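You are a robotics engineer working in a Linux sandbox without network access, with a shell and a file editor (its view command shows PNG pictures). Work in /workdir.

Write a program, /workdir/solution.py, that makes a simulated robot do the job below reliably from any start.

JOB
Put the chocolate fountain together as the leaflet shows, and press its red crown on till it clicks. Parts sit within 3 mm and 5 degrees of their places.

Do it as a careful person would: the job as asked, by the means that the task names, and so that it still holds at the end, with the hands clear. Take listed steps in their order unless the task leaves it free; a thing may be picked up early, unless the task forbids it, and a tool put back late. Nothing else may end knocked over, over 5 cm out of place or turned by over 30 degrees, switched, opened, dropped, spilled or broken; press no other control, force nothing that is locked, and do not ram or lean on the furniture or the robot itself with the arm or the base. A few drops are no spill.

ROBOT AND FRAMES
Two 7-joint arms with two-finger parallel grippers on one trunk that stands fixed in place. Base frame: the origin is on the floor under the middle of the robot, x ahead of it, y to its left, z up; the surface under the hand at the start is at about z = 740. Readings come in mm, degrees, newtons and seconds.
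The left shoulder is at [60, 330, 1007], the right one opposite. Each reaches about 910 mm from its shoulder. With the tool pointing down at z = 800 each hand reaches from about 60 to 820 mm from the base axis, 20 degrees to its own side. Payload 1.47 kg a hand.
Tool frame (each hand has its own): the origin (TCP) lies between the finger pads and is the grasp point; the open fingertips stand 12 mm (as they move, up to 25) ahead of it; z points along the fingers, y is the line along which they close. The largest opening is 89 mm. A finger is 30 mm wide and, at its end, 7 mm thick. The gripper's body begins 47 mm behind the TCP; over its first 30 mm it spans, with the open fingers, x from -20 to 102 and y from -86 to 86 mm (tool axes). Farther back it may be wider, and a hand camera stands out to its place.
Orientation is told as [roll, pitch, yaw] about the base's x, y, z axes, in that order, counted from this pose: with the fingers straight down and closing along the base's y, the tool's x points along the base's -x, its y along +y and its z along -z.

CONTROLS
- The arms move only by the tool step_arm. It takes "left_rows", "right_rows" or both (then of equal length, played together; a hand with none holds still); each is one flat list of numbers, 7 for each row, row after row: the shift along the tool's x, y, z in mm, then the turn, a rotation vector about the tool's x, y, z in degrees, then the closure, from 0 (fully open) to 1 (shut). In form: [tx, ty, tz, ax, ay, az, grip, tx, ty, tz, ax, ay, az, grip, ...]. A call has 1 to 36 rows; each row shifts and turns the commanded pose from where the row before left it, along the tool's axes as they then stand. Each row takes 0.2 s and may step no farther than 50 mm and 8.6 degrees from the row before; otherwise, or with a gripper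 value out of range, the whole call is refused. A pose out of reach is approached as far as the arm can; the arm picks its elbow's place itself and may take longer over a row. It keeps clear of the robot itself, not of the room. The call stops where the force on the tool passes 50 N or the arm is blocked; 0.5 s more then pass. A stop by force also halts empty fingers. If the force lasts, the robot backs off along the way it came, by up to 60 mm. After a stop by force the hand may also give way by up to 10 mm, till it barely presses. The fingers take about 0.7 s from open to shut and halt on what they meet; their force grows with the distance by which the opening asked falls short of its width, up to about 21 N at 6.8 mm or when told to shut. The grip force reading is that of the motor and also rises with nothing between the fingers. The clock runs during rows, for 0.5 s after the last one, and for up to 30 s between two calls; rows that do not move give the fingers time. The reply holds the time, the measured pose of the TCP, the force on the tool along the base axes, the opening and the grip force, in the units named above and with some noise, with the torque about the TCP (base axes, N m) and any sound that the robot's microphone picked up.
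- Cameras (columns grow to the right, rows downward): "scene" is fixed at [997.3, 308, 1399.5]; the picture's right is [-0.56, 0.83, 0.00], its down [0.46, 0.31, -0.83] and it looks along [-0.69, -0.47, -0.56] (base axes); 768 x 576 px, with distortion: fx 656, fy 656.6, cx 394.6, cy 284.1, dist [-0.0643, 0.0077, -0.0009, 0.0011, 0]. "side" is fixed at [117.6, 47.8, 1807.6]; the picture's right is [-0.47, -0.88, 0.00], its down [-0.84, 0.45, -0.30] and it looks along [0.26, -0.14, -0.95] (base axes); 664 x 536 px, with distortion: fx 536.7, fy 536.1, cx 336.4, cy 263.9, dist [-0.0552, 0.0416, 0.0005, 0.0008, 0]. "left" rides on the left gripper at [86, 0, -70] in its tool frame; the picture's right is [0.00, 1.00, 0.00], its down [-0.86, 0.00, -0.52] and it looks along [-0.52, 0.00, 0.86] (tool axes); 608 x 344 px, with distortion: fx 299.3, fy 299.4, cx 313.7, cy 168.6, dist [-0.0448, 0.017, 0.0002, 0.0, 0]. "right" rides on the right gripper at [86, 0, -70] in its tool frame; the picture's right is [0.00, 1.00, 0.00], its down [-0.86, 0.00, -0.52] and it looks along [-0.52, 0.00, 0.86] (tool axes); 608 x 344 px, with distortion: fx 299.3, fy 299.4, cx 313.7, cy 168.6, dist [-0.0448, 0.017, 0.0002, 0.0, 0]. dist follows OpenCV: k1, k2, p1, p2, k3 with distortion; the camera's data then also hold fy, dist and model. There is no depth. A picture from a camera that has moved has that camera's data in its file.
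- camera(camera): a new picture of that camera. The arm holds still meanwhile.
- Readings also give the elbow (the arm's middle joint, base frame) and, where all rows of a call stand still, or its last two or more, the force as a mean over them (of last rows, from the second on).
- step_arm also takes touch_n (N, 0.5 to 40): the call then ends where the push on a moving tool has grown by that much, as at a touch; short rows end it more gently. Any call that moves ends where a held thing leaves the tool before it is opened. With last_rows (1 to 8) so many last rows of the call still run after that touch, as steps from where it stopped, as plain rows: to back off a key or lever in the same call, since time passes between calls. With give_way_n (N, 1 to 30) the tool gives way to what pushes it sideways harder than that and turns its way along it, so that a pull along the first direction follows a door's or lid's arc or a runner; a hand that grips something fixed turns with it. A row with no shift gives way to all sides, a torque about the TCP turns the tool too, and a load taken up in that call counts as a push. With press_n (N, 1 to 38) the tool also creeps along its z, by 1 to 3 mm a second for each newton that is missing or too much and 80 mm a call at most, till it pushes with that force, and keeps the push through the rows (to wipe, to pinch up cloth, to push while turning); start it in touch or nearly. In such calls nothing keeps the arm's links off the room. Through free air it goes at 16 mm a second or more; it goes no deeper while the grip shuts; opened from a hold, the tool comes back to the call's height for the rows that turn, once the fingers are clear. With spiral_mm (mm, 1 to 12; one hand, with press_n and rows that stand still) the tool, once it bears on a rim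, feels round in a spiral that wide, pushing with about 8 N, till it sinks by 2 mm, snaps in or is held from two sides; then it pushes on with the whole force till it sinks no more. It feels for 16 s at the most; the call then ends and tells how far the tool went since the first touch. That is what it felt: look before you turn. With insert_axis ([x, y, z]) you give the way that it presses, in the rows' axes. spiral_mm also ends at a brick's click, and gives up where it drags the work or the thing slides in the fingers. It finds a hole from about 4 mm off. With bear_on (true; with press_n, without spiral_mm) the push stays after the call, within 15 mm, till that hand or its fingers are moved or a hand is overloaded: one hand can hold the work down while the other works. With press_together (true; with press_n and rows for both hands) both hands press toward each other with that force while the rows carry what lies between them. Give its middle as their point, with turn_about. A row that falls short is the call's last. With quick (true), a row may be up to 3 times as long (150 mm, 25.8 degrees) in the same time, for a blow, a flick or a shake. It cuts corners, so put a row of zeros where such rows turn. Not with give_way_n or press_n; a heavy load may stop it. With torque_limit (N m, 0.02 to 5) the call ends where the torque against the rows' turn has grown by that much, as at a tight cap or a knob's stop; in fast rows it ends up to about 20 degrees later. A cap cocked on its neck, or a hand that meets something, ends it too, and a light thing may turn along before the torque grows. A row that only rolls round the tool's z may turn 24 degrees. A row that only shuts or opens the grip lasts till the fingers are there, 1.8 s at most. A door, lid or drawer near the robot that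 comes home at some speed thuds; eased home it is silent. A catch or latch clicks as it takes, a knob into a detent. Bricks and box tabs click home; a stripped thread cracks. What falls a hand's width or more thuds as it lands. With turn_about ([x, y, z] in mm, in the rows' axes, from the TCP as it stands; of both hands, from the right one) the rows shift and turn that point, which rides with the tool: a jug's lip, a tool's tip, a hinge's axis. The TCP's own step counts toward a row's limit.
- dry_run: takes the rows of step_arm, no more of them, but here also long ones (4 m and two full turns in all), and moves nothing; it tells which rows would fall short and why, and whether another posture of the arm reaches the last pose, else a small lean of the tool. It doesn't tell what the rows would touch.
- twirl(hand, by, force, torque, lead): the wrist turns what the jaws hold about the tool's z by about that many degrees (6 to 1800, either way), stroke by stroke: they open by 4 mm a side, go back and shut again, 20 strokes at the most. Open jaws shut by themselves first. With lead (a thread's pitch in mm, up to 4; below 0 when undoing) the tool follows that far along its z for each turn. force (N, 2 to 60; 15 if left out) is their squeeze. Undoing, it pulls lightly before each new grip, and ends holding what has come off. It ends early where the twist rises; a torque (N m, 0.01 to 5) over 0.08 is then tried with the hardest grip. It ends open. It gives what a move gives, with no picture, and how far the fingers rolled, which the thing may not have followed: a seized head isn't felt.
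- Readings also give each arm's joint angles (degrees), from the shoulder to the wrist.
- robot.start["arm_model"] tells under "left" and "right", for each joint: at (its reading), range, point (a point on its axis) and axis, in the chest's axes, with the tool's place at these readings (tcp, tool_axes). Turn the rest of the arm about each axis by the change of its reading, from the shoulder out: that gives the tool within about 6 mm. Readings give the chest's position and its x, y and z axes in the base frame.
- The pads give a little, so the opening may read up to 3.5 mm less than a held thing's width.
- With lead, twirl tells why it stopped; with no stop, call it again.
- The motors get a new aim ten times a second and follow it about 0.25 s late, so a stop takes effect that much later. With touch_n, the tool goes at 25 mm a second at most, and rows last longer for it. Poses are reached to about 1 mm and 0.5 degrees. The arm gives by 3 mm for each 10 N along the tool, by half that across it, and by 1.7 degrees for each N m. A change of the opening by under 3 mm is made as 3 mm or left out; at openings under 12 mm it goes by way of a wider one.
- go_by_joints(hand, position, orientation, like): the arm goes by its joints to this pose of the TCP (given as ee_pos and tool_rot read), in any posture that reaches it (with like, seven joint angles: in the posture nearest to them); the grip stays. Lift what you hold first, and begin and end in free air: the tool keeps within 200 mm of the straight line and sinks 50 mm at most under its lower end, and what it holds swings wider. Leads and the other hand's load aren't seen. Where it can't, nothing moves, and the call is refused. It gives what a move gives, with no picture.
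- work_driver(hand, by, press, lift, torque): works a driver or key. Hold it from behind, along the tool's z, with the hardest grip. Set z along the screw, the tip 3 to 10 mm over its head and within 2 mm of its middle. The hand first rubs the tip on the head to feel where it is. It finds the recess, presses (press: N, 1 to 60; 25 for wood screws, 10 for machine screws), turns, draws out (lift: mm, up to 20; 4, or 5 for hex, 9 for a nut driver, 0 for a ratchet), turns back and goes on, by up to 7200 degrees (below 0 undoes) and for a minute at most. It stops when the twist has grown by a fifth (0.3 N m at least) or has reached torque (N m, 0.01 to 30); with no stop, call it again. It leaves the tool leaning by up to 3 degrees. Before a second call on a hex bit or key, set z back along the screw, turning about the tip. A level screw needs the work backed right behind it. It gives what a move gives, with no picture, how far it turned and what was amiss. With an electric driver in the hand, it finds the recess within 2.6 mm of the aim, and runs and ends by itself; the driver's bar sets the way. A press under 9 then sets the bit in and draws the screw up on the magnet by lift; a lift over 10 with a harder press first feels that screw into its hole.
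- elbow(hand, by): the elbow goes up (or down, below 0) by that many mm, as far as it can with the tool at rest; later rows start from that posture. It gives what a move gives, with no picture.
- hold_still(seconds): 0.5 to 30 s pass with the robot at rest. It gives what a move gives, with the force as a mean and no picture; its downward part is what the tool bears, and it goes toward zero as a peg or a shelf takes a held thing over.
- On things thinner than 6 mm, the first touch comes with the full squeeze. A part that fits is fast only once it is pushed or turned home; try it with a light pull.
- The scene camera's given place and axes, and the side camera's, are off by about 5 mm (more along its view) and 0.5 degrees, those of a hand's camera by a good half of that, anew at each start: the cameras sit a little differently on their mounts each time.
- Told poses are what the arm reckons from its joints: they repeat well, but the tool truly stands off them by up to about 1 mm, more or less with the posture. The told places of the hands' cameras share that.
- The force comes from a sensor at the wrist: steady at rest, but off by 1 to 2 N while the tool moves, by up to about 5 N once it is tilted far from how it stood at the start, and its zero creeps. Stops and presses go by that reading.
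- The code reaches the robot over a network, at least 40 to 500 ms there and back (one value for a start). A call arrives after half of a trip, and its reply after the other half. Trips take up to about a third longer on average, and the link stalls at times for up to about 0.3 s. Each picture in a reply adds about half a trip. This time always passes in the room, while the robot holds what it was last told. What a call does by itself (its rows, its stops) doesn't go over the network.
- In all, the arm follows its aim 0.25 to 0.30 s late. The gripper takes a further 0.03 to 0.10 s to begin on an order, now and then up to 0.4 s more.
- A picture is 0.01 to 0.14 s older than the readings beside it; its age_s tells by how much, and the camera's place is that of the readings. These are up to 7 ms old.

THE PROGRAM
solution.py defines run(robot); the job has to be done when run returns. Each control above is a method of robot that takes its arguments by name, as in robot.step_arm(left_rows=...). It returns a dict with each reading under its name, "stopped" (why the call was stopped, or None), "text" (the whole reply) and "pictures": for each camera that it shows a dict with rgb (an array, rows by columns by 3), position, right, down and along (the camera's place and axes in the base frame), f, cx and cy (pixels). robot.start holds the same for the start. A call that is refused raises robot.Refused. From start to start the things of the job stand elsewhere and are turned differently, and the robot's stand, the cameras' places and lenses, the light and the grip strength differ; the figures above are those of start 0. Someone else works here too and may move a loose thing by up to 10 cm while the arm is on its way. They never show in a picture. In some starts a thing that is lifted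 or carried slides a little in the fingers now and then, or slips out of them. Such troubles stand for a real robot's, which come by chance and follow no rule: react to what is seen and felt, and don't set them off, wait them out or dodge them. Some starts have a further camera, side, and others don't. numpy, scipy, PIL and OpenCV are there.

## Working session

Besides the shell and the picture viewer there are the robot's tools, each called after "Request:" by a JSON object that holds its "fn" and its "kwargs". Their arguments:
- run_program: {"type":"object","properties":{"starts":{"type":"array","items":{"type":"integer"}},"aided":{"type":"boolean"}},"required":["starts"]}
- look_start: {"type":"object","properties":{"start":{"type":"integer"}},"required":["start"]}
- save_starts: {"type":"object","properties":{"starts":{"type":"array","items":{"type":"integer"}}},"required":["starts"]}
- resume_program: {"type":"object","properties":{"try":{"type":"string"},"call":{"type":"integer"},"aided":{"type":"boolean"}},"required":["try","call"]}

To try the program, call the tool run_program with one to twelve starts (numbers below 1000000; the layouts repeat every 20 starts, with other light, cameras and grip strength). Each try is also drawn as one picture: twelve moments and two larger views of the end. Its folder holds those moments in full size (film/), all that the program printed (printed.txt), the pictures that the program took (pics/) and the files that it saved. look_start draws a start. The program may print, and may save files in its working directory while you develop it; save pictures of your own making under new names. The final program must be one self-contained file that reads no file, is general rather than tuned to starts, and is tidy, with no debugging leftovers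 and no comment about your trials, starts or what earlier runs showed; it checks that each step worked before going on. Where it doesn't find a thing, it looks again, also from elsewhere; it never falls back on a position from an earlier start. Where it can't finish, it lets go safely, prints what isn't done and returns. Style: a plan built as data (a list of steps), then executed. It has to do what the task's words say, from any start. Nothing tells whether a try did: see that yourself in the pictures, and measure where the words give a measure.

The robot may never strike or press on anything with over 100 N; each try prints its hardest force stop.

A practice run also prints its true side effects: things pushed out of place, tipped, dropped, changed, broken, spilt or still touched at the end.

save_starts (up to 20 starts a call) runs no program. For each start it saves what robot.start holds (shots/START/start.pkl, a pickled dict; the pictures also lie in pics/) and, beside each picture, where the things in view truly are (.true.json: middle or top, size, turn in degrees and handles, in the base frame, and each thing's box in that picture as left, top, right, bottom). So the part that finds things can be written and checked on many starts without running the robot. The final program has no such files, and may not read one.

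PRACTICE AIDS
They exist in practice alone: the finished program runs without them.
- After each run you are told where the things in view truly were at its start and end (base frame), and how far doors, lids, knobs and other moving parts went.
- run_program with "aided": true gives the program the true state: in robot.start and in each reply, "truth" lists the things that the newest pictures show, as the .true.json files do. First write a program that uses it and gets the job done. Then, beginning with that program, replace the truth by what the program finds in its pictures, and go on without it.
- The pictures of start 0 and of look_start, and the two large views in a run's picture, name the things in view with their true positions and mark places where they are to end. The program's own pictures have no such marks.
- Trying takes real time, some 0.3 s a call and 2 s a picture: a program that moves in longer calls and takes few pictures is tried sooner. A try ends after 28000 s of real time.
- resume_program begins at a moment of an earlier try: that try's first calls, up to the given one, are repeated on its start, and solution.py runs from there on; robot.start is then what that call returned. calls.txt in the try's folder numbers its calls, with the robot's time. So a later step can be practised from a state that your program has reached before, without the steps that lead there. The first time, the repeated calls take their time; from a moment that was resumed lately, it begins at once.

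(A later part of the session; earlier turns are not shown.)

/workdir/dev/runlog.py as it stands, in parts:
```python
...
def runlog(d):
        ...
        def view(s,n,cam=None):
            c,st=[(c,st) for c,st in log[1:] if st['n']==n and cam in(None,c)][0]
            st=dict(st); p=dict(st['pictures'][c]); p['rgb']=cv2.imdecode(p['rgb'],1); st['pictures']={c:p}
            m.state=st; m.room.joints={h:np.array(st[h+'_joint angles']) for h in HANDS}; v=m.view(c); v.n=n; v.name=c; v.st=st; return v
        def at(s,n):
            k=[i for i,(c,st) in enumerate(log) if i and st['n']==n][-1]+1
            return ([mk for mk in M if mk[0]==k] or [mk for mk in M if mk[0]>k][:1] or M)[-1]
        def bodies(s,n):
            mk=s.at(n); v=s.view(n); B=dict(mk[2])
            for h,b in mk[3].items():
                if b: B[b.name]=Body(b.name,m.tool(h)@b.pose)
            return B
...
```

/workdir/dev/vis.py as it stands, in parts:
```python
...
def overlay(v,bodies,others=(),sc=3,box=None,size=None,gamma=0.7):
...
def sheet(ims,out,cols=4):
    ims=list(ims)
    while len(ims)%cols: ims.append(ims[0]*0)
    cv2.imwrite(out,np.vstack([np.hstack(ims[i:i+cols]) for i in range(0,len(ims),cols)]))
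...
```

```bash
cd /workdir; cat src/j_work.py; cat dev/dbg.py dev/s2.py dev/mk2.sh dev/n.sh dev/ed.py dev/mkr.py
```

```text
# ---------------------------------------------------------------------------------------------------- assembling

HOVER = 100.0
LIFT = 70.0
ABOVE = 22.0
ATTEMPTS = 4
PECKS = ring(0.8 * np.sqrt(np.arange(16)), 0, 2.4 * np.arange(16))


class Assembler(Sight):
    """Carries out the steps of the plan. hand, grasp: those of the step under way; origin: where its part was taken."""

    def __init__(self, robot):
        super().__init__(robot)
        self.hand, self.grasp, self.origin = HANDS[0], None, None

    def note(self, *words):
        pass

    def on_axis(self, height):
        return np.array([*self.stack[0].pose.p[:2], TABLE_Z + height])

    @property
    def held(self):
        """The pose of the part in the fingers."""
        return self.tool(self.hand) @ self.load[self.hand].pose

    @staticmethod
    def tools_for(held, point, axis=UP):
        """The tool's poses, one for each bearing, in which the held part has its bottom at the point."""
        return Pose(np.tile(point, (len(BEARINGS), 1)), aligning(UP, axis) @ about_vertical(BEARINGS)) @ held.inverse()

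    def picking(self, hand, step, grasp, avoid=None):
        pose = self.bodies[step.part].pose
        grips = self.tools_for(step.held(grasp), pose.p, pose.axis)
        track = [grips.shifted(-HOVER * grips.axis), grips, grips.shifted(LIFT * UP)]
        ignore = [step.part, "peg"] + [body.name for body in self.stack if pose.p[2] > TABLE_Z + 50]
        return self.room.postures(hand, track, hand_balls(step.opening), ignore, avoid=avoid), track[0]

    def placing(self, hand, step, grasp, held, avoid=None):
        track = [self.tools_for(held, self.on_axis(height)) for height in (step.entry + ABOVE, step.seat + grasp.short)]
        ignore = [step.part] + [body.name for body in self.stack]
        return self.room.postures(hand, track, hand_balls(step.opening), ignore, avoid=avoid), track[0]

    def choose(self, step):
        """The hand and grasp that suit both ends of the way best, and the arm's postures there."""
        best, across = (np.inf,), self.bodies[step.part].pose.p[1] - self.stack[0].pose.p[1]
        for grasp in step.grasps:
            for hand, arm in self.room.arms.items():
                cost = grasp.cost + max(-arm.side * across, 0) / 8
                picks = self.picking(hand, step, grasp, [])[0] if cost < best[0] else []
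                places = self.placing(hand, step, grasp, step.held(grasp), [])[0] if picks else []
                if places and cost + picks[0][0] + places[0][0] < best[0]:
                    best = cost + picks[0][0] + places[0][0], hand, grasp, np.vstack([picks[0][2], places[0][2]])
        if len(best) == 1:
            raise Setback(f"no hand can bring the {step.part} to the fountain")
        return best[1:]

    def stand_by(self, avoid):
        """Puts the idle hand where it sees the fountain and is out of the other's way."""
        room, hand, point = self.room, other_hand(self.hand), self.on_axis(140)
        sight = (self.tool(hand) @ CAMERA).inward(point)
        clear = room.gaps(hand, room.joints[hand][None], self.tool_balls(hand), avoid=avoid)[0]
        if clear.min() < 10 or length(sight[:2]) > 0.25 * sight[2] or not 300 < sight[2] < 520:
            self.look_at(hand, point, 380, -room.arms[hand].side * 80, 30, np.vstack([avoid, room.joints[self.hand]]))

    def pick(self, step):
        hand, body = self.hand, self.bodies[step.part]
        self.grip(hand, step.opening)
        which = self.travel(hand, *self.picking(hand, step, self.grasp))
        for back, options in ((25, {"touch_n": 8}), (0, {"stride": 4, "touch_n": 5}), (None, None)):
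            view = self.look(hand)
            if not self.confirm([view], self.together(step.part)):
                self.lost.add(step.part)
            self.check_table(view)
            if self.lost:
                raise Setback(f"the {min(self.lost)} isn't where it was")
            goal = self.tools_for(step.held(self.grasp), body.pose.p, body.pose.axis)[which]
            if back is not None and self.move(hand, goal.shifted(-back * goal.axis), **options):
                self.lost.add(step.part)
                raise Setback(f"the hand met something on its way to the {step.part}")
        self.note("at grip", goal.p - self.tool(hand).p)
        if length(goal.p - self.tool(hand).p) > 1.0:
            self.move(hand, goal, 2, touch_n=5)
        self.grip(hand, 0)
        self.note("closed", self.opening(hand), self.force(hand))
        if abs(self.opening(hand) - step.width) > 3.5:
            self.lost.add(step.part)
            raise Setback(f"the fingers didn't get the {step.part}")
        self.origin = self.bodies.pop(step.part).pose
        pose = self.tool(hand).inverse() @ self.origin
        self.load[hand] = Body(step.part, Pose(pose.p * [1, 0, 1], pose.R))
        self.rise(step)
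        self.see_load(step, [self.look(hand)])

    def rise(self, step):
        """Lifts the hand clear of the table's things, and what it holds off the fountain."""
        tool, height = self.tool(self.hand), LIFT
        if length((tool.p - self.on_axis(0))[:2]) < 60:
            lowest = self.held.p[2] if self.load[self.hand] else tool.p[2] - 35
            height = max(TABLE_Z + step.entry + ABOVE - lowest, 30 if self.load[self.hand] else LIFT)
        self.move(self.hand, tool.shifted(height * UP), 8)

    def holds(self, step):
        return self.load[self.hand] is not None and abs(self.opening(self.hand) - step.width) < 5

    def check_held(self, step):
        if not self.holds(step):
            raise Setback(f"the {step.part} has left the fingers")

    def look_around(self):
        """Pictures from the working hand and, from two sides, of the fountain."""
        return [self.look(camera) for camera in (self.hand, other_hand(self.hand), "scene")]

    def fit_with_stack(self, views, body, its_freedom, free_views):
        """Measures a part and the stack together, so that the cameras' own errors cancel."""
        for part in self.stack[1:]:
            part.pose = Pose(self.on_axis(part.pose.p[2] - TABLE_Z), part.pose.R)
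        freedoms = [its_freedom, freedom(self.stack, [2, 2, 0, 0, 0, 0])]
        freedoms += [freedom([part], [0.6, 0.6, 0, 0, 0, 0]) for part in self.stack[1:]]
        fit(list(product(views, [body, *self.stack])), freedoms, self.others([body]), free_views)

    def see_load(self, step, views):
        """Measures how the part sits in the fingers and, given more views than the hand's own, the stack."""
        self.check_held(step)
        load, tool = self.load[self.hand], views[0].tool
        pads = tool.shifted(10 * tool.axis)
        slides = grid(span(12, 1.0), [0], span(12, 1.0)) @ tool.R.T
        best = (-np.inf,)
        for pivot in span(15, 3.0):
            pose = pads @ Pose(np.zeros(3), turn([0, pivot, 0])) @ pads.inverse() @ tool @ load.pose
            score = self.score(views[:1], [Body(load.name, pose)], slides) - 0.005 * (length(slides) + abs(pivot))
            best = max(best, (score.max(), pose.shifted(slides[score.argmax()])), key=lambda pair: pair[0])
        body = Body(load.name, best[1])
        in_fingers = [body], pads, [2, 0.15, 2, 0.3, 3, 0.3]
        fit([(views[0], body)], [in_fingers], self.others([body]))
        change, load.pose = (tool.inverse() @ body.pose).p - load.pose.p, tool.inverse() @ body.pose
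        if views[1:]:
            if self.search(views[1:], [self.stack], (8, 8), 3)[1] < FOUND:
                self.lost.add("base")
                raise Setback("the fountain isn't where it was")
            self.fit_with_stack(views, body, in_fingers, views[1:])
            load.pose = tool.inverse() @ body.pose
            self.note("stack", step.onto, self.bodies[step.onto].pose.p, [view.offset for view in views[1:]])
        self.note("load", load.name, best[0], change, body.pose.lean)

    def bring(self, point, stride=3, **options):
        """Moves the held part's bottom to the point, upright."""
        R = aligning(self.held.axis, UP) @ self.tool(self.hand).R
        return self.move(self.hand, Pose(point - R @ self.load[self.hand].pose.p, R), stride, **options)

    def push(self, force, **options):
        down = self.tool(self.hand).R.T @ -UP
        return self.play(self.hand, np.zeros((2, 6)), press_n=force, insert_axis=down.tolist(), **options)

    def above(self, step, height):
        """The point at that height on the axis of the part that takes the step's part."""
        return np.array([*self.bodies[step.onto].pose.p[:2], TABLE_Z + height])

    @property
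    def height(self):
        return self.held.p[2] - TABLE_Z

    def is_down(self, step, depth):
        self.see_load(step, self.look_around())
        self.note("lower", self.held.p - self.above(step, depth), self.force(self.hand))
        return self.height < depth + 2.5

    def lower(self, step, depth):
        """Lets the part down to the depth. Where it catches, the hand feels for the way, or tries a little aside."""
        start = step.entry + 6
        for peck in PECKS:
            for _ in range(2):
                self.bring(self.above(step, start) + peck)
            stopped = None
            while not stopped and self.height > depth + 0.5:
                stopped = self.bring(self.above(step, max(self.height - 50, depth - 1.5)) + peck, touch_n=4)
                self.check_held(step)
            if self.is_down(step, depth):
                return
            if stopped and step.floor < 50 and self.held.lean < 4:
                self.note("spiral", (self.push(6, spiral_mm=4) or "")[30:90])
                if self.is_down(step, depth):
                    return
            start = self.height + 3
            self.move(self.hand, self.tool(self.hand).shifted(3 * UP))
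        raise Setback(f"the {step.part} won't go down")

    def release(self, step):
        pose = self.held
        self.grip(self.hand, step.opening)
        self.load[self.hand], self.bodies[step.part] = None, Body(step.part, pose)
        self.rise(step)

    def inspect(self, step):
        """Measures where the part has come to rest; it joins the stack if that is its seat."""
        body, seat = self.bodies[step.part], self.on_axis(step.seat)
        views = self.look_around()
        body.pose = Pose(seat, aligning(body.pose.axis, UP) @ body.pose.R)
        heights = np.outer(np.arange(-2, 60), UP)
        body.pose = body.pose.shifted(heights[np.argmax(self.score(views, [body], heights) - 0.001 * heights[:, 2])])
        self.fit_with_stack(views, body, freedom([body], [2, 2, 3, 2, 2, 0]), views)
        self.note("seated", step.part, body.pose.p - self.on_axis(step.seat), body.pose.lean, self.score(views, [body])[0])
        if self.score(views, [body])[0] < GONE:
            self.lost.add(step.part)
            raise Setback(f"the {step.part} isn't on the fountain")
        if length(body.pose.p - self.on_axis(step.seat)) > 6 or body.pose.lean > 6:
            raise Setback(f"the {step.part} doesn't sit right")
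        body.pose = Pose(self.on_axis(step.seat), aligning(body.pose.axis, UP) @ body.pose.R)
        self.stack.append(body)

    def add(self, step):
        self.find_lost(self.hand)
        if not self.holds(step):
            self.hand, self.grasp, postures = self.choose(step)
            self.note("choose", step.part, self.hand, self.grasp.tilt)
            self.stand_by(postures)
            self.pick(step)
        self.travel(self.hand, *self.placing(self.hand, step, self.grasp, self.load[self.hand].pose))
        self.see_load(step, self.look_around())
        self.lower(step, step.seat + self.grasp.short + 11 * (step.part == "crown"))
        if step.part == "crown":
            self.press(step)
        self.release(step)
        self.inspect(step)

    def press(self, step):
        for force in (4, 6, 8, 10, 12, 14):
            self.push(force)
            self.note("press", force, self.held.p[2] - TABLE_Z, self.force(self.hand), self.clicks)
            if self.clicks:
                break
        self.see_load(step, [self.look(self.hand)])

    def recover(self, step):
        """Gets the hand clear after a setback; a part that it has lost is to be looked for below it."""
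        self.play(self.hand, np.zeros((3, 6)))
        if self.load[self.hand] and not self.holds(step):
            self.note("slipped", step.part, self.held.p)
            self.bodies[step.part], self.load[self.hand] = Body(step.part, upright(*self.held.p[:2])), None
            self.lost.add(step.part)
        if not self.holds(step):
            self.grip(self.hand, step.opening)
        self.rise(step)

    def carry_out(self, step):
        for _ in range(ATTEMPTS):
            try:
                return self.add(step)
            except Setback as setback:
                print(f"Trying again: {setback}.")
                self.recover(step)
        raise Setback(f"the {step.part} isn't on after {ATTEMPTS} attempts")

# ---- development wrapper
import pickle, traceback
np.set_printoptions(precision=1, suppress=True, linewidth=200)
NAMES={'fountain base':'base','fountain basin':'basin','fountain auger':'auger','fountain tower':'tower','large fountain tier':'large tier','middle fountain tier':'middle tier','small fountain tier':'small tier','auger guide':'guide','fountain crown':'crown','drying peg':'peg','fountain leaflet':'leaflet'}
PP=lambda p:(p.p,p.R)
class Debug(Assembler):
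    def __init__(self, robot, snap=None):
        self.n=0; self.log=[]; self.truth={}; self.marks=[]; self.snaps={}; self.lines=[]
        if snap: robot.start.update({k:v for k,v in snap['state'].items() if k not in robot.start})
        super().__init__(robot); self.keep(robot.start)
        self.log.append((None,{k:v for k,v in robot.start.items() if k not in('pictures','text')}))
        for c in robot.start.get('pictures') or []: self.log.append((c,self.small(c,robot.start)))
        if snap:
            self.n=snap['n']; self.bodies.update({n:Body(n,Pose(*p)) for n,p in snap['bodies'].items()}); self.stack[:]=[self.bodies[n] for n in snap['stack']]
            self.mounts.update({h:Pose(*p) for h,p in snap['mounts'].items()}); self.room.wall=snap['wall']; self.closure=snap['closure']; self.lost=set(snap['lost']); self.hand=snap['hand']; self.grasp=snap['grasp'] and Grasp(*snap['grasp']); self.origin=snap['origin'] and Pose(*snap['origin'])
            self.load={h:b and Body(b[0],Pose(*b[1])) for h,b in snap['load'].items()}; self.clicks=snap['clicks']
    def small(self,c,st):
        d={k:v for k,v in st.items() if k not in('pictures','text','arm_model')}; p=dict(st['pictures'][c]); p['rgb']=cv2.imencode('.png',p['rgb'])[1]; d['pictures']={c:p}; d['n']=self.n; return d
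    def keep(self,st):
        for t in st.get('truth') or []:
            n=NAMES.get(t['name'],t['name']); o=self.truth.get(n); self.truth[n]=t
            held=[b.name for b in self.load.values() if b]
            if o and n not in held and t['foot_top_z'][0]<790 and not o.get('held') and (length(np.subtract(o['centre'],t['centre']))>4 or abs(o['tilt']-t['tilt'])>4): self.say(f"!{self.n} MOVED {n} {o['centre']} -> {t['centre']} tilt {t['tilt']}")
            t['held']=n in held
    def say(self,s):
        self.lines.append(s)
        if s[0]=='!' or VERBOSE: print(s)
    def call(self,control,**a):
        r=super().call(control,**a); self.n+=1
        if control=='camera': self.keep(self.state); self.log.append((a['camera'],self.small(a['camera'],self.state)))
        if r and 'as much as was asked' not in r and 'it sank' not in r: self.say(f'!{self.n} {control} STOP {r[:110]}')
        h=re.search(r'heard:.*',self.state['text'])
        if h: self.say(f'!{self.n} {h.group(0)[:80]}')
        return r
    def note(self,*w):
        def f(x):
            if isinstance(x,(float,np.floating)): return f'{x:.2f}' if abs(x)<10 else f'{x:.1f}'
            if isinstance(x,np.ndarray): return '['+' '.join(f'{v:.2f}' if abs(v)<1 else f'{v:.1f}' for v in x.ravel())+']'
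            if isinstance(x,(list,tuple)): return '('+' '.join(map(f,x))+')'
            return str(x)
        s=' '.join(map(f,w))
        t=self.truth.get(w[1]) if len(w)>1 and isinstance(w[1],str) else None
        if t and w[0] in('survey','confirm','again','stack','check'): s+=' err '+f(w[2][:2]-t['centre'][:2])
        if t and w[0] in('seated',): s+=f" TRUE {f(np.subtract(t['centre'],self.truth['base']['centre'])[:2])} {t['foot_top_z'][0]-740} tilt {t['tilt']}"
        if t and w[0]=='load':
            for h,b in self.load.items():
                if b and b.name==w[1]: s+=' err '+f(Body(b.name,self.tool(h)@b.pose).middle-t['centre'])+f" tilt {t['tilt']}"
        self.say(f"{self.n} {self.state['clock']:.0f}s {s}")
        self.marks.append((len(self.log),w[0],{n:PP(b.pose) for n,b in self.bodies.items()},{h:b and (b.name,PP(b.pose)) for h,b in self.load.items()},{h:PP(p) for h,p in self.mounts.items()}))
        self.snap()
    def snap(self):
        self.snaps[self.n]=dict(n=self.n,bodies={n:PP(b.pose) for n,b in self.bodies.items()},stack=[b.name for b in self.stack],mounts={h:PP(p) for h,p in self.mounts.items()},wall=self.room.wall,closure=dict(self.closure),lost=set(self.lost),hand=self.hand,grasp=self.grasp and tuple(vars(self.grasp).values()),origin=self.origin and PP(self.origin),clicks=self.clicks,
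            load={h:b and (b.name,PP(b.pose)) for h,b in self.load.items()},state={k:v for k,v in self.state.items() if k not in('pictures','text','truth')})
    def recover(self,step):
        self.lines.append(f'!{self.n} RECOVER {sys.exc_info()[1]}'); super().recover(step)
    def save(self):
        pickle.dump((self.log,self.marks),open('log.pkl','wb')); pickle.dump(self.snaps,open('snaps.pkl','wb')); open('notes.txt','w').write('\n'.join(self.lines)+'\n')
import sys
VERBOSE=False
def run(robot):
    a=Debug(robot)
    try:
        a.survey()
        for n,b in a.bodies.items(): a.note('survey',n,b.pose.p)
        a.note('mounts',[(p.p,turn_vector(p.R)) for p in a.mounts.values()],a.room.wall)
        for step in PLAN: a.carry_out(step)
        print('DONE',a.state['clock'])
    except Setback as e: a.say(f'!GAVE UP {e}')
    except Exception: a.say('!'+traceback.format_exc()[-600:])
    a.save()
#!/bin/bash
cd /workdir; cat src/*.py > dev/sol.py; cat dev/sol.py "$@" > solution.py
#!/bin/bash
# notes of a run between call numbers, filtered
grep -v ' survey \| check ' /workdir/runs/$1/notes.txt | awk -v a=${2:-0} -v b=${3:-9999} '{n=$1; sub("!","",n)} n+0>=a && n+0<=b' | grep -E "${4:-.}" | cut -c1-140
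def sub(f,a,b,n=1):
    f='/workdir/src/'+f; s=open(f).read(); assert a in s,(f,a); open(f,'w').write(s.replace(a,b) if n==0 else s.replace(a,b,n))
import sys,pickle,base64,glob,subprocess
run,n,script=sys.argv[1],int(sys.argv[2]),sys.argv[3]
S=pickle.load(open(f'/workdir/runs/{run}/snaps.pkl','rb'))
snap=S[n]
subprocess.run(['bash','/workdir/dev/mk2.sh','dev/dbg.py'])
open('/workdir/solution.py','a').write(f"\nimport base64\nSNAP=pickle.loads(base64.b64decode({base64.b64encode(pickle.dumps(snap))!r}))\n"+open(script).read())
```

View /workdir/start0/pics/000_scene.png

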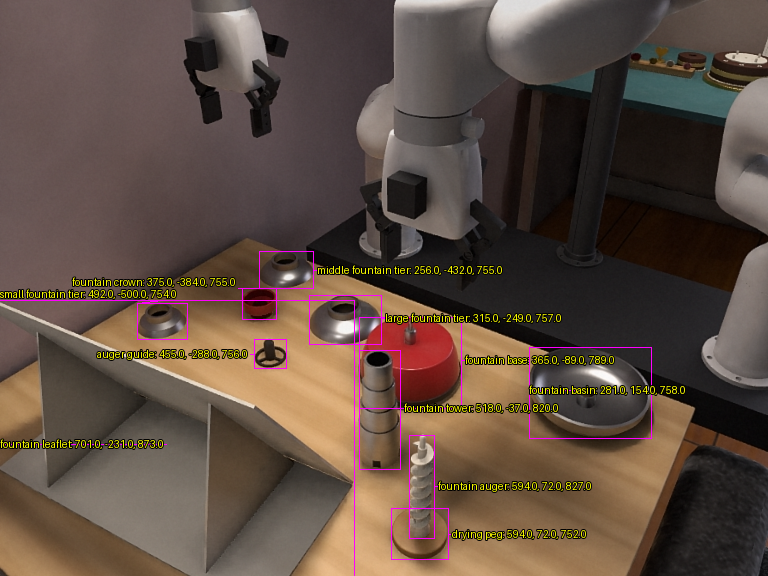

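```bash
cd /workdir; ls runs | tail -30; ls runs/017_start22; dev/n.sh 017_start22 | tail -60; cat dev/runlog.py dev/vis.py
```

```text
003_start7
004_start0
005_start0
006_start0
007_start13
008_start0
009_start20
009_start40
009_start60
010_start23
010_start27
011_start20
011_start26
011_start28
011_start31
011_start32
011_start37
012_start27
013_start20
013_start21
013_start22
013_start27
014_start27
015_start27
016_start21
016_start22
016_start27
017_start21
017_start22
017_start27
calls.txt
film
film.png
log.pkl
notes.txt
pics
printed.txt
snaps.pkl
solution.py
187 314s stack tower [432.1 -2.4 806.0] ([-0.16 0.73 0.77] [1.4 -0.51 1.2]) err [0.14 -0.38]
187 314s load middle tier 0.48 [0.69 -0.05 -0.33] 1.36 err [0.37 -1.2 0.86] tilt 1
187 314s lower [1.2 -0.19 24.4] [-0.30 -0.20 0.30]
188 324s spiral  it sank and bears again, or is held from two sides; the com
191 324s stack tower [432.3 -3.3 806.0] ([-0.02 0.55 0.41] [1.7 -0.42 1.5]) err [0.30 -0.28]
191 324s load middle tier 0.49 [1.5 0.23 -0.70] 5.02 err [0.55 -0.75 0.56] tilt 5
191 324s lower [0.18 -2.8 -1.9] [-0.50 0.10 0.50]
196 331s seated middle tier [0.89 -0.34 0.16] 0.42 0.51 TRUE [0.00 0.00] 143.0 tilt 0
196 331s choose small tier right 0
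200 338s confirm small tier [632.0 -356.5 740.0] 0.68 err [-1.0 -1.5]
202 344s confirm small tier [631.9 -356.5 740.0] 0.68 err [-1.1 -1.5]
204 346s confirm small tier [631.9 -356.3 740.0] 0.67 err [-1.1 -1.3]
204 346s at grip [0.18 -0.49 0.10]
205 348s closed 42.4 [-0.10 -0.50 0.10]
207 351s load small tier 0.57 [0.09 0.41 -0.07] 0.44 err [-0.94 -1.2 0.47] tilt 0
212 355s stack tower [432.0 -3.6 806.0] ([0.03 -0.27 0.35] [1.8 -1.1 1.8]) err [-0.04 -0.61]
212 355s load small tier 0.62 [-0.01 -0.02 -0.22] 0.52 err [-0.65 -1.1 0.11] tilt 0
219 366s stack tower [431.8 -3.0 806.0] ([-0.27 0.96 0.73] [1.5 -0.57 1.6]) err [-0.19 -1.0]
219 366s load small tier 0.49 [-0.16 -0.05 0.14] 0.97 err [0.23 -1.2 0.55] tilt 1
219 366s lower [0.50 -0.41 0.55] [-0.60 -1.0 0.40]
224 372s seated small tier [0.56 0.10 0.08] 0.18 0.52 TRUE [0.00 1.0] 178.0 tilt 0
224 372s choose crown right 0
227 378s confirm crown [613.4 -222.3 740.0] 0.67 err [-0.62 -1.3]
229 382s confirm crown [613.5 -222.2 740.0] 0.61 err [-0.54 -1.2]
231 384s confirm crown [613.3 -222.5 740.0] 0.57 err [-0.73 -1.5]
231 384s at grip [-1.1 -0.17 -0.69]
233 388s closed 55.2 [-0.20 -0.70 -0.30]
235 390s load crown 0.61 [0.27 0.41 -1.5] 0.28 err [-1.3 -1.4 1.1] tilt 0
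240 394s stack tower [432.0 -2.9 806.0] ([-0.07 1.0 0.79] [1.5 -0.40 1.2]) err [-0.03 -0.88]
240 394s load crown 0.58 [-0.41 0.03 0.18] 0.99 err [0.15 -1.2 1.1] tilt 0
246 401s stack tower [432.5 -2.2 806.0] ([-0.05 1.1 1.1] [1.6 -0.54 1.2]) err [0.55 -0.25]
246 401s load crown 0.53 [1.2 0.08 -0.67] 0.53 err [0.56 -1.4 1.4] tilt 1
246 401s lower [0.01 -1.3 -1.6] [-0.40 -0.30 -0.30]
247 404s press 4 219.6 [0.40 -0.50 -0.30] 0
248 405s press 6 216.2 [-0.90 -0.80 3.4] 0
249 406s press 8 216.1 [-1.4 -1.6 6.9] 0
!250 heard: snap
250 407s press 10 215.2 [-1.8 -1.9 9.4] 1
251 407s load crown 0.57 [1.1 0.09 -0.80] 0.78 err [0.04 -1.7 2.0] tilt 0
256 412s seated crown [0.21 0.57 0.76] 1.75 0.56 TRUE [-2.0 0.00] 214.0 tilt 0
256 412s choose guide right 0
260 418s confirm guide [533.2 -197.0 740.0] 0.59 err [0.15 -0.97]
262 423s confirm guide [533.0 -197.3 740.0] 0.53 err [-0.01 -1.3]
264 425s confirm guide [532.6 -197.9 740.0] 0.53 err [-0.42 -1.9]
264 425s at grip [-0.32 -0.38 -0.81]
265 427s closed 16.0 [-0.10 -0.70 0.40]
267 430s load guide 0.60 [-0.54 0.50 -1.4] 2.52 err [-0.56 -1.9 0.89] tilt 0
272 434s stack crown [430.5 -4.6 954.0] ([0.60 -0.84 0.24] [1.6 -1.0 1.1]) err [0.45 -1.6]
272 434s load guide 0.44 [-0.67 -0.18 2.1] 5.96 err [-0.17 -0.47 -1.3] tilt 2
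278 440s stack crown [429.9 -4.4 954.0] ([0.04 -0.14 -0.10] [0.85 -0.53 0.80]) err [-0.12 -1.4]
278 440s load guide 0.41 [7.4 -0.28 -6.4] 1.89 err [-0.21 -8.1 5.0] tilt 2
278 440s lower [0.42 -8.5 20.5] [0.20 -0.80 0.10]
279 460s spiral 
282 460s stack crown [429.8 -4.5 954.0] ([0.09 0.01 -0.21] [1.2 -0.32 1.1]) err [-0.17 -0.50]
282 460s load guide 0.40 [-7.2 0.12 -2.1] 4.26 err [-0.39 0.72 6.9] tilt 0
282 460s lower [1.4 -0.85 7.5] [1.8 -0.60 5.6]
289 467s stack crown [430.3 -4.2 954.0] ([0.37 -0.16 -0.22] [1.5 -0.47 1.2]) err [0.28 -1.2]
289 467s load guide 0.29 [-1.0 -0.16 8.7] 0.69 err [0.92 0.95 -1.0] tilt 2
289 467s lower [-0.35 1.4 0.46] [-0.50 -0.50 -0.10]
294 472s seated guide [-0.31 -0.83 1.2] 2.01 0.27 TRUE [-2.0 -1.0] 230.0 tilt 0
from vis import *
def runlog(d):
    log,marks=pickle.load(open(glob.glob(f'/workdir/runs/{d}*/log.pkl')[0],'rb'))
    m=Motion(Fake(log[0][1])); V=[None]
    P=lambda p:Pose(*p)
    M=[(i,w,{n:Body(n,P(p)) for n,p in B.items()},{h:b and Body(b[0],P(b[1])) for h,b in Ld.items()},{h:P(p) for h,p in Mo.items()}) for i,w,B,Ld,Mo in marks]
    m.mounts.update(M[-1][4])
    class R:
        ns=[(st['n'],c) for c,st in log[1:]]
        motion=m; marks=M; raw=log
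        def view(s,n,cam=None):
            c,st=[(c,st) for c,st in log[1:] if st['n']==n and cam in(None,c)][0]
            st=dict(st); p=dict(st['pictures'][c]); p['rgb']=cv2.imdecode(p['rgb'],1); st['pictures']={c:p}
            m.state=st; m.room.joints={h:np.array(st[h+'_joint angles']) for h in HANDS}; v=m.view(c); v.n=n; v.name=c; v.st=st; return v
        def at(s,n):
            k=[i for i,(c,st) in enumerate(log) if i and st['n']==n][-1]+1
            return ([mk for mk in M if mk[0]==k] or [mk for mk in M if mk[0]>k][:1] or M)[-1]
        def bodies(s,n):
            mk=s.at(n); v=s.view(n); B=dict(mk[2])
            for h,b in mk[3].items():
                if b: B[b.name]=Body(b.name,m.tool(h)@b.pose)
            return B
    return R()
import sys; sys.path.insert(0,'/workdir/dev'); sys.path.insert(0,'/workdir')
from sol import *
import sol, pickle, json, glob, time
np.set_printoptions(precision=2,suppress=True,linewidth=170)
NAMES={'fountain base':'base','fountain basin':'basin','fountain auger':'auger','fountain tower':'tower','large fountain tier':'large tier','middle fountain tier':'middle tier','small fountain tier':'small tier','auger guide':'guide','fountain crown':'crown','drying peg':'peg'}
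LEAF={3:(832,-175,-80),8:(888,-199,-94),11:(850,-174,-100)}
def L(f): return pickle.load(open(f+'.pkl','rb'))
def truebodies(T):
    B={NAMES[n]:Body(NAMES[n],Pose(np.array([*t['centre'][:2],t['foot_top_z'][0]],float),turn([0,0,t['yaw']]))) for n,t in T.items() if n in NAMES}
    if 'fountain leaflet' in T: t=T['fountain leaflet']; B['leaflet']=Body('leaflet',Pose(np.array([*t['centre'][:2],740.]),turn([0,0,t['yaw']+90])))
    return B
def layout(s):
    from tools_common import truth
    B=truebodies(truth(s%20))
    if s%20 in LEAF: x,y,a=LEAF[s%20]; B['leaflet']=Body('leaflet',Pose(np.array([x,y,740.]),turn([0,0,a+90])))
    if 'peg' not in B: B['peg']=Body('peg',upright(*B['auger'].pose.p[:2]))
    return B
class Fake:
    class Refused(Exception): pass
    def __init__(s,start): s.start=start
def replay(start,log):
    m=Motion(Fake(start)); V=[]
    for c,st in log:
        m.state=st; m.room.joints={h:np.array(st[h+'_joint angles']) for h in HANDS}; V.append(m.view(c)); V[-1].name=c
    return m,V
def surveyed(f):
    log,_=pickle.load(open(f,'rb')); return replay(log[0][1],log)
def overlay(v,bodies,others=(),sc=3,box=None,size=None,gamma=0.7):
    pts=[v.project(v.edges(b,[*bodies,*others],4)[0]) for b in bodies]
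    al=np.vstack(pts) if pts else np.zeros((0,2)); al=al[v.inside(al)]
    if box is None:
        if len(al)==0: al=np.array([[0,0],v.size])
        c=(al.min(0)+al.max(0))/2; h=(al.max(0)-al.min(0)).max()/2+8; box=(c[0]-h,c[1]-h,c[0]+h,c[1]+h)
    if size: sc=size/(box[2]-box[0])
    M=np.array([[sc,0,-box[0]*sc],[0,sc,-box[1]*sc]])
    im=cv2.warpAffine((255*(np.clip(v.rgb,0,255)/255)**gamma).astype(np.uint8)[:,:,::-1],M,(int(round((box[2]-box[0])*sc)),int(round((box[3]-box[1])*sc))),flags=cv2.INTER_CUBIC)
    im=np.ascontiguousarray(im)
    for k,p in enumerate(pts):
        for u in p[v.inside(p)]: cv2.circle(im,tuple(int(x*8) for x in (u-box[:2])*sc),8 if sc>1.5 else 4,[(0,255,0),(255,255,0),(255,0,255),(0,255,255)][k%4],-1,cv2.LINE_AA,3)
    return im
def full(v,bodies,others=(),w=608): return cv2.resize(overlay(v,bodies,others,box=(0,0,*v.size),size=w),(w,w*344//608))
def sheet(ims,out,cols=4):
    ims=list(ims)
    while len(ims)%cols: ims.append(ims[0]*0)
    cv2.imwrite(out,np.vstack([np.hstack(ims[i:i+cols]) for i in range(0,len(ims),cols)]))
def newmounts(): return dict.fromkeys(HANDS,ORIGIN)
def oldview(f,m):
    p=L(f[:-4]); st=p['st']; h=min(HANDS,key=lambda h:abs(np.linalg.norm(p['position']-st[h+'_ee_pos'])-111))
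    v=View(p,[(np.array([[0,0,-5000.]]),np.array([1.]))],h,np.array(st[h+'_ee_pos']),st[h+'_gripper_width'],m); v.name=f; return v
```

```bash
cd /workdir; bash dev/mk2.sh dev/dbg.py dev/s2.py; cat > dev/g1.py <<'E'
from runlog import *
ims=[]
for run in ('017_start22','017_start21','017_start27'):
    r=runlog(run)
    ns=[(n,c) for n,c in r.ns if any(b and b.name=='guide' for b in r.at(n)[3].values())]
    print(run,ns)
    for n,c in ns[:4]:
        v=r.view(n); B=r.bodies(n)
        ims.append(overlay(v,[B['guide']],B.values(),size=300))
sheet(ims,'/workdir/dev/o.png',4)
E
cd dev; python g1.py
```

```text
017_start22 [(267, 'right'), (270, 'right'), (271, 'left'), (272, 'scene'), (276, 'right'), (277, 'left'), (278, 'scene'), (280, 'right'), (281, 'left'), (282, 'scene'), (287, 'right'), (288, 'left'), (289, 'scene')]
017_start21 [(273, 'right'), (276, 'right'), (277, 'left'), (278, 'scene'), (282, 'right'), (283, 'left'), (284, 'scene')]
017_start27 [(269, 'right'), (272, 'right'), (273, 'left'), (274, 'scene'), (278, 'right'), (279, 'left'), (280, 'scene')]
```

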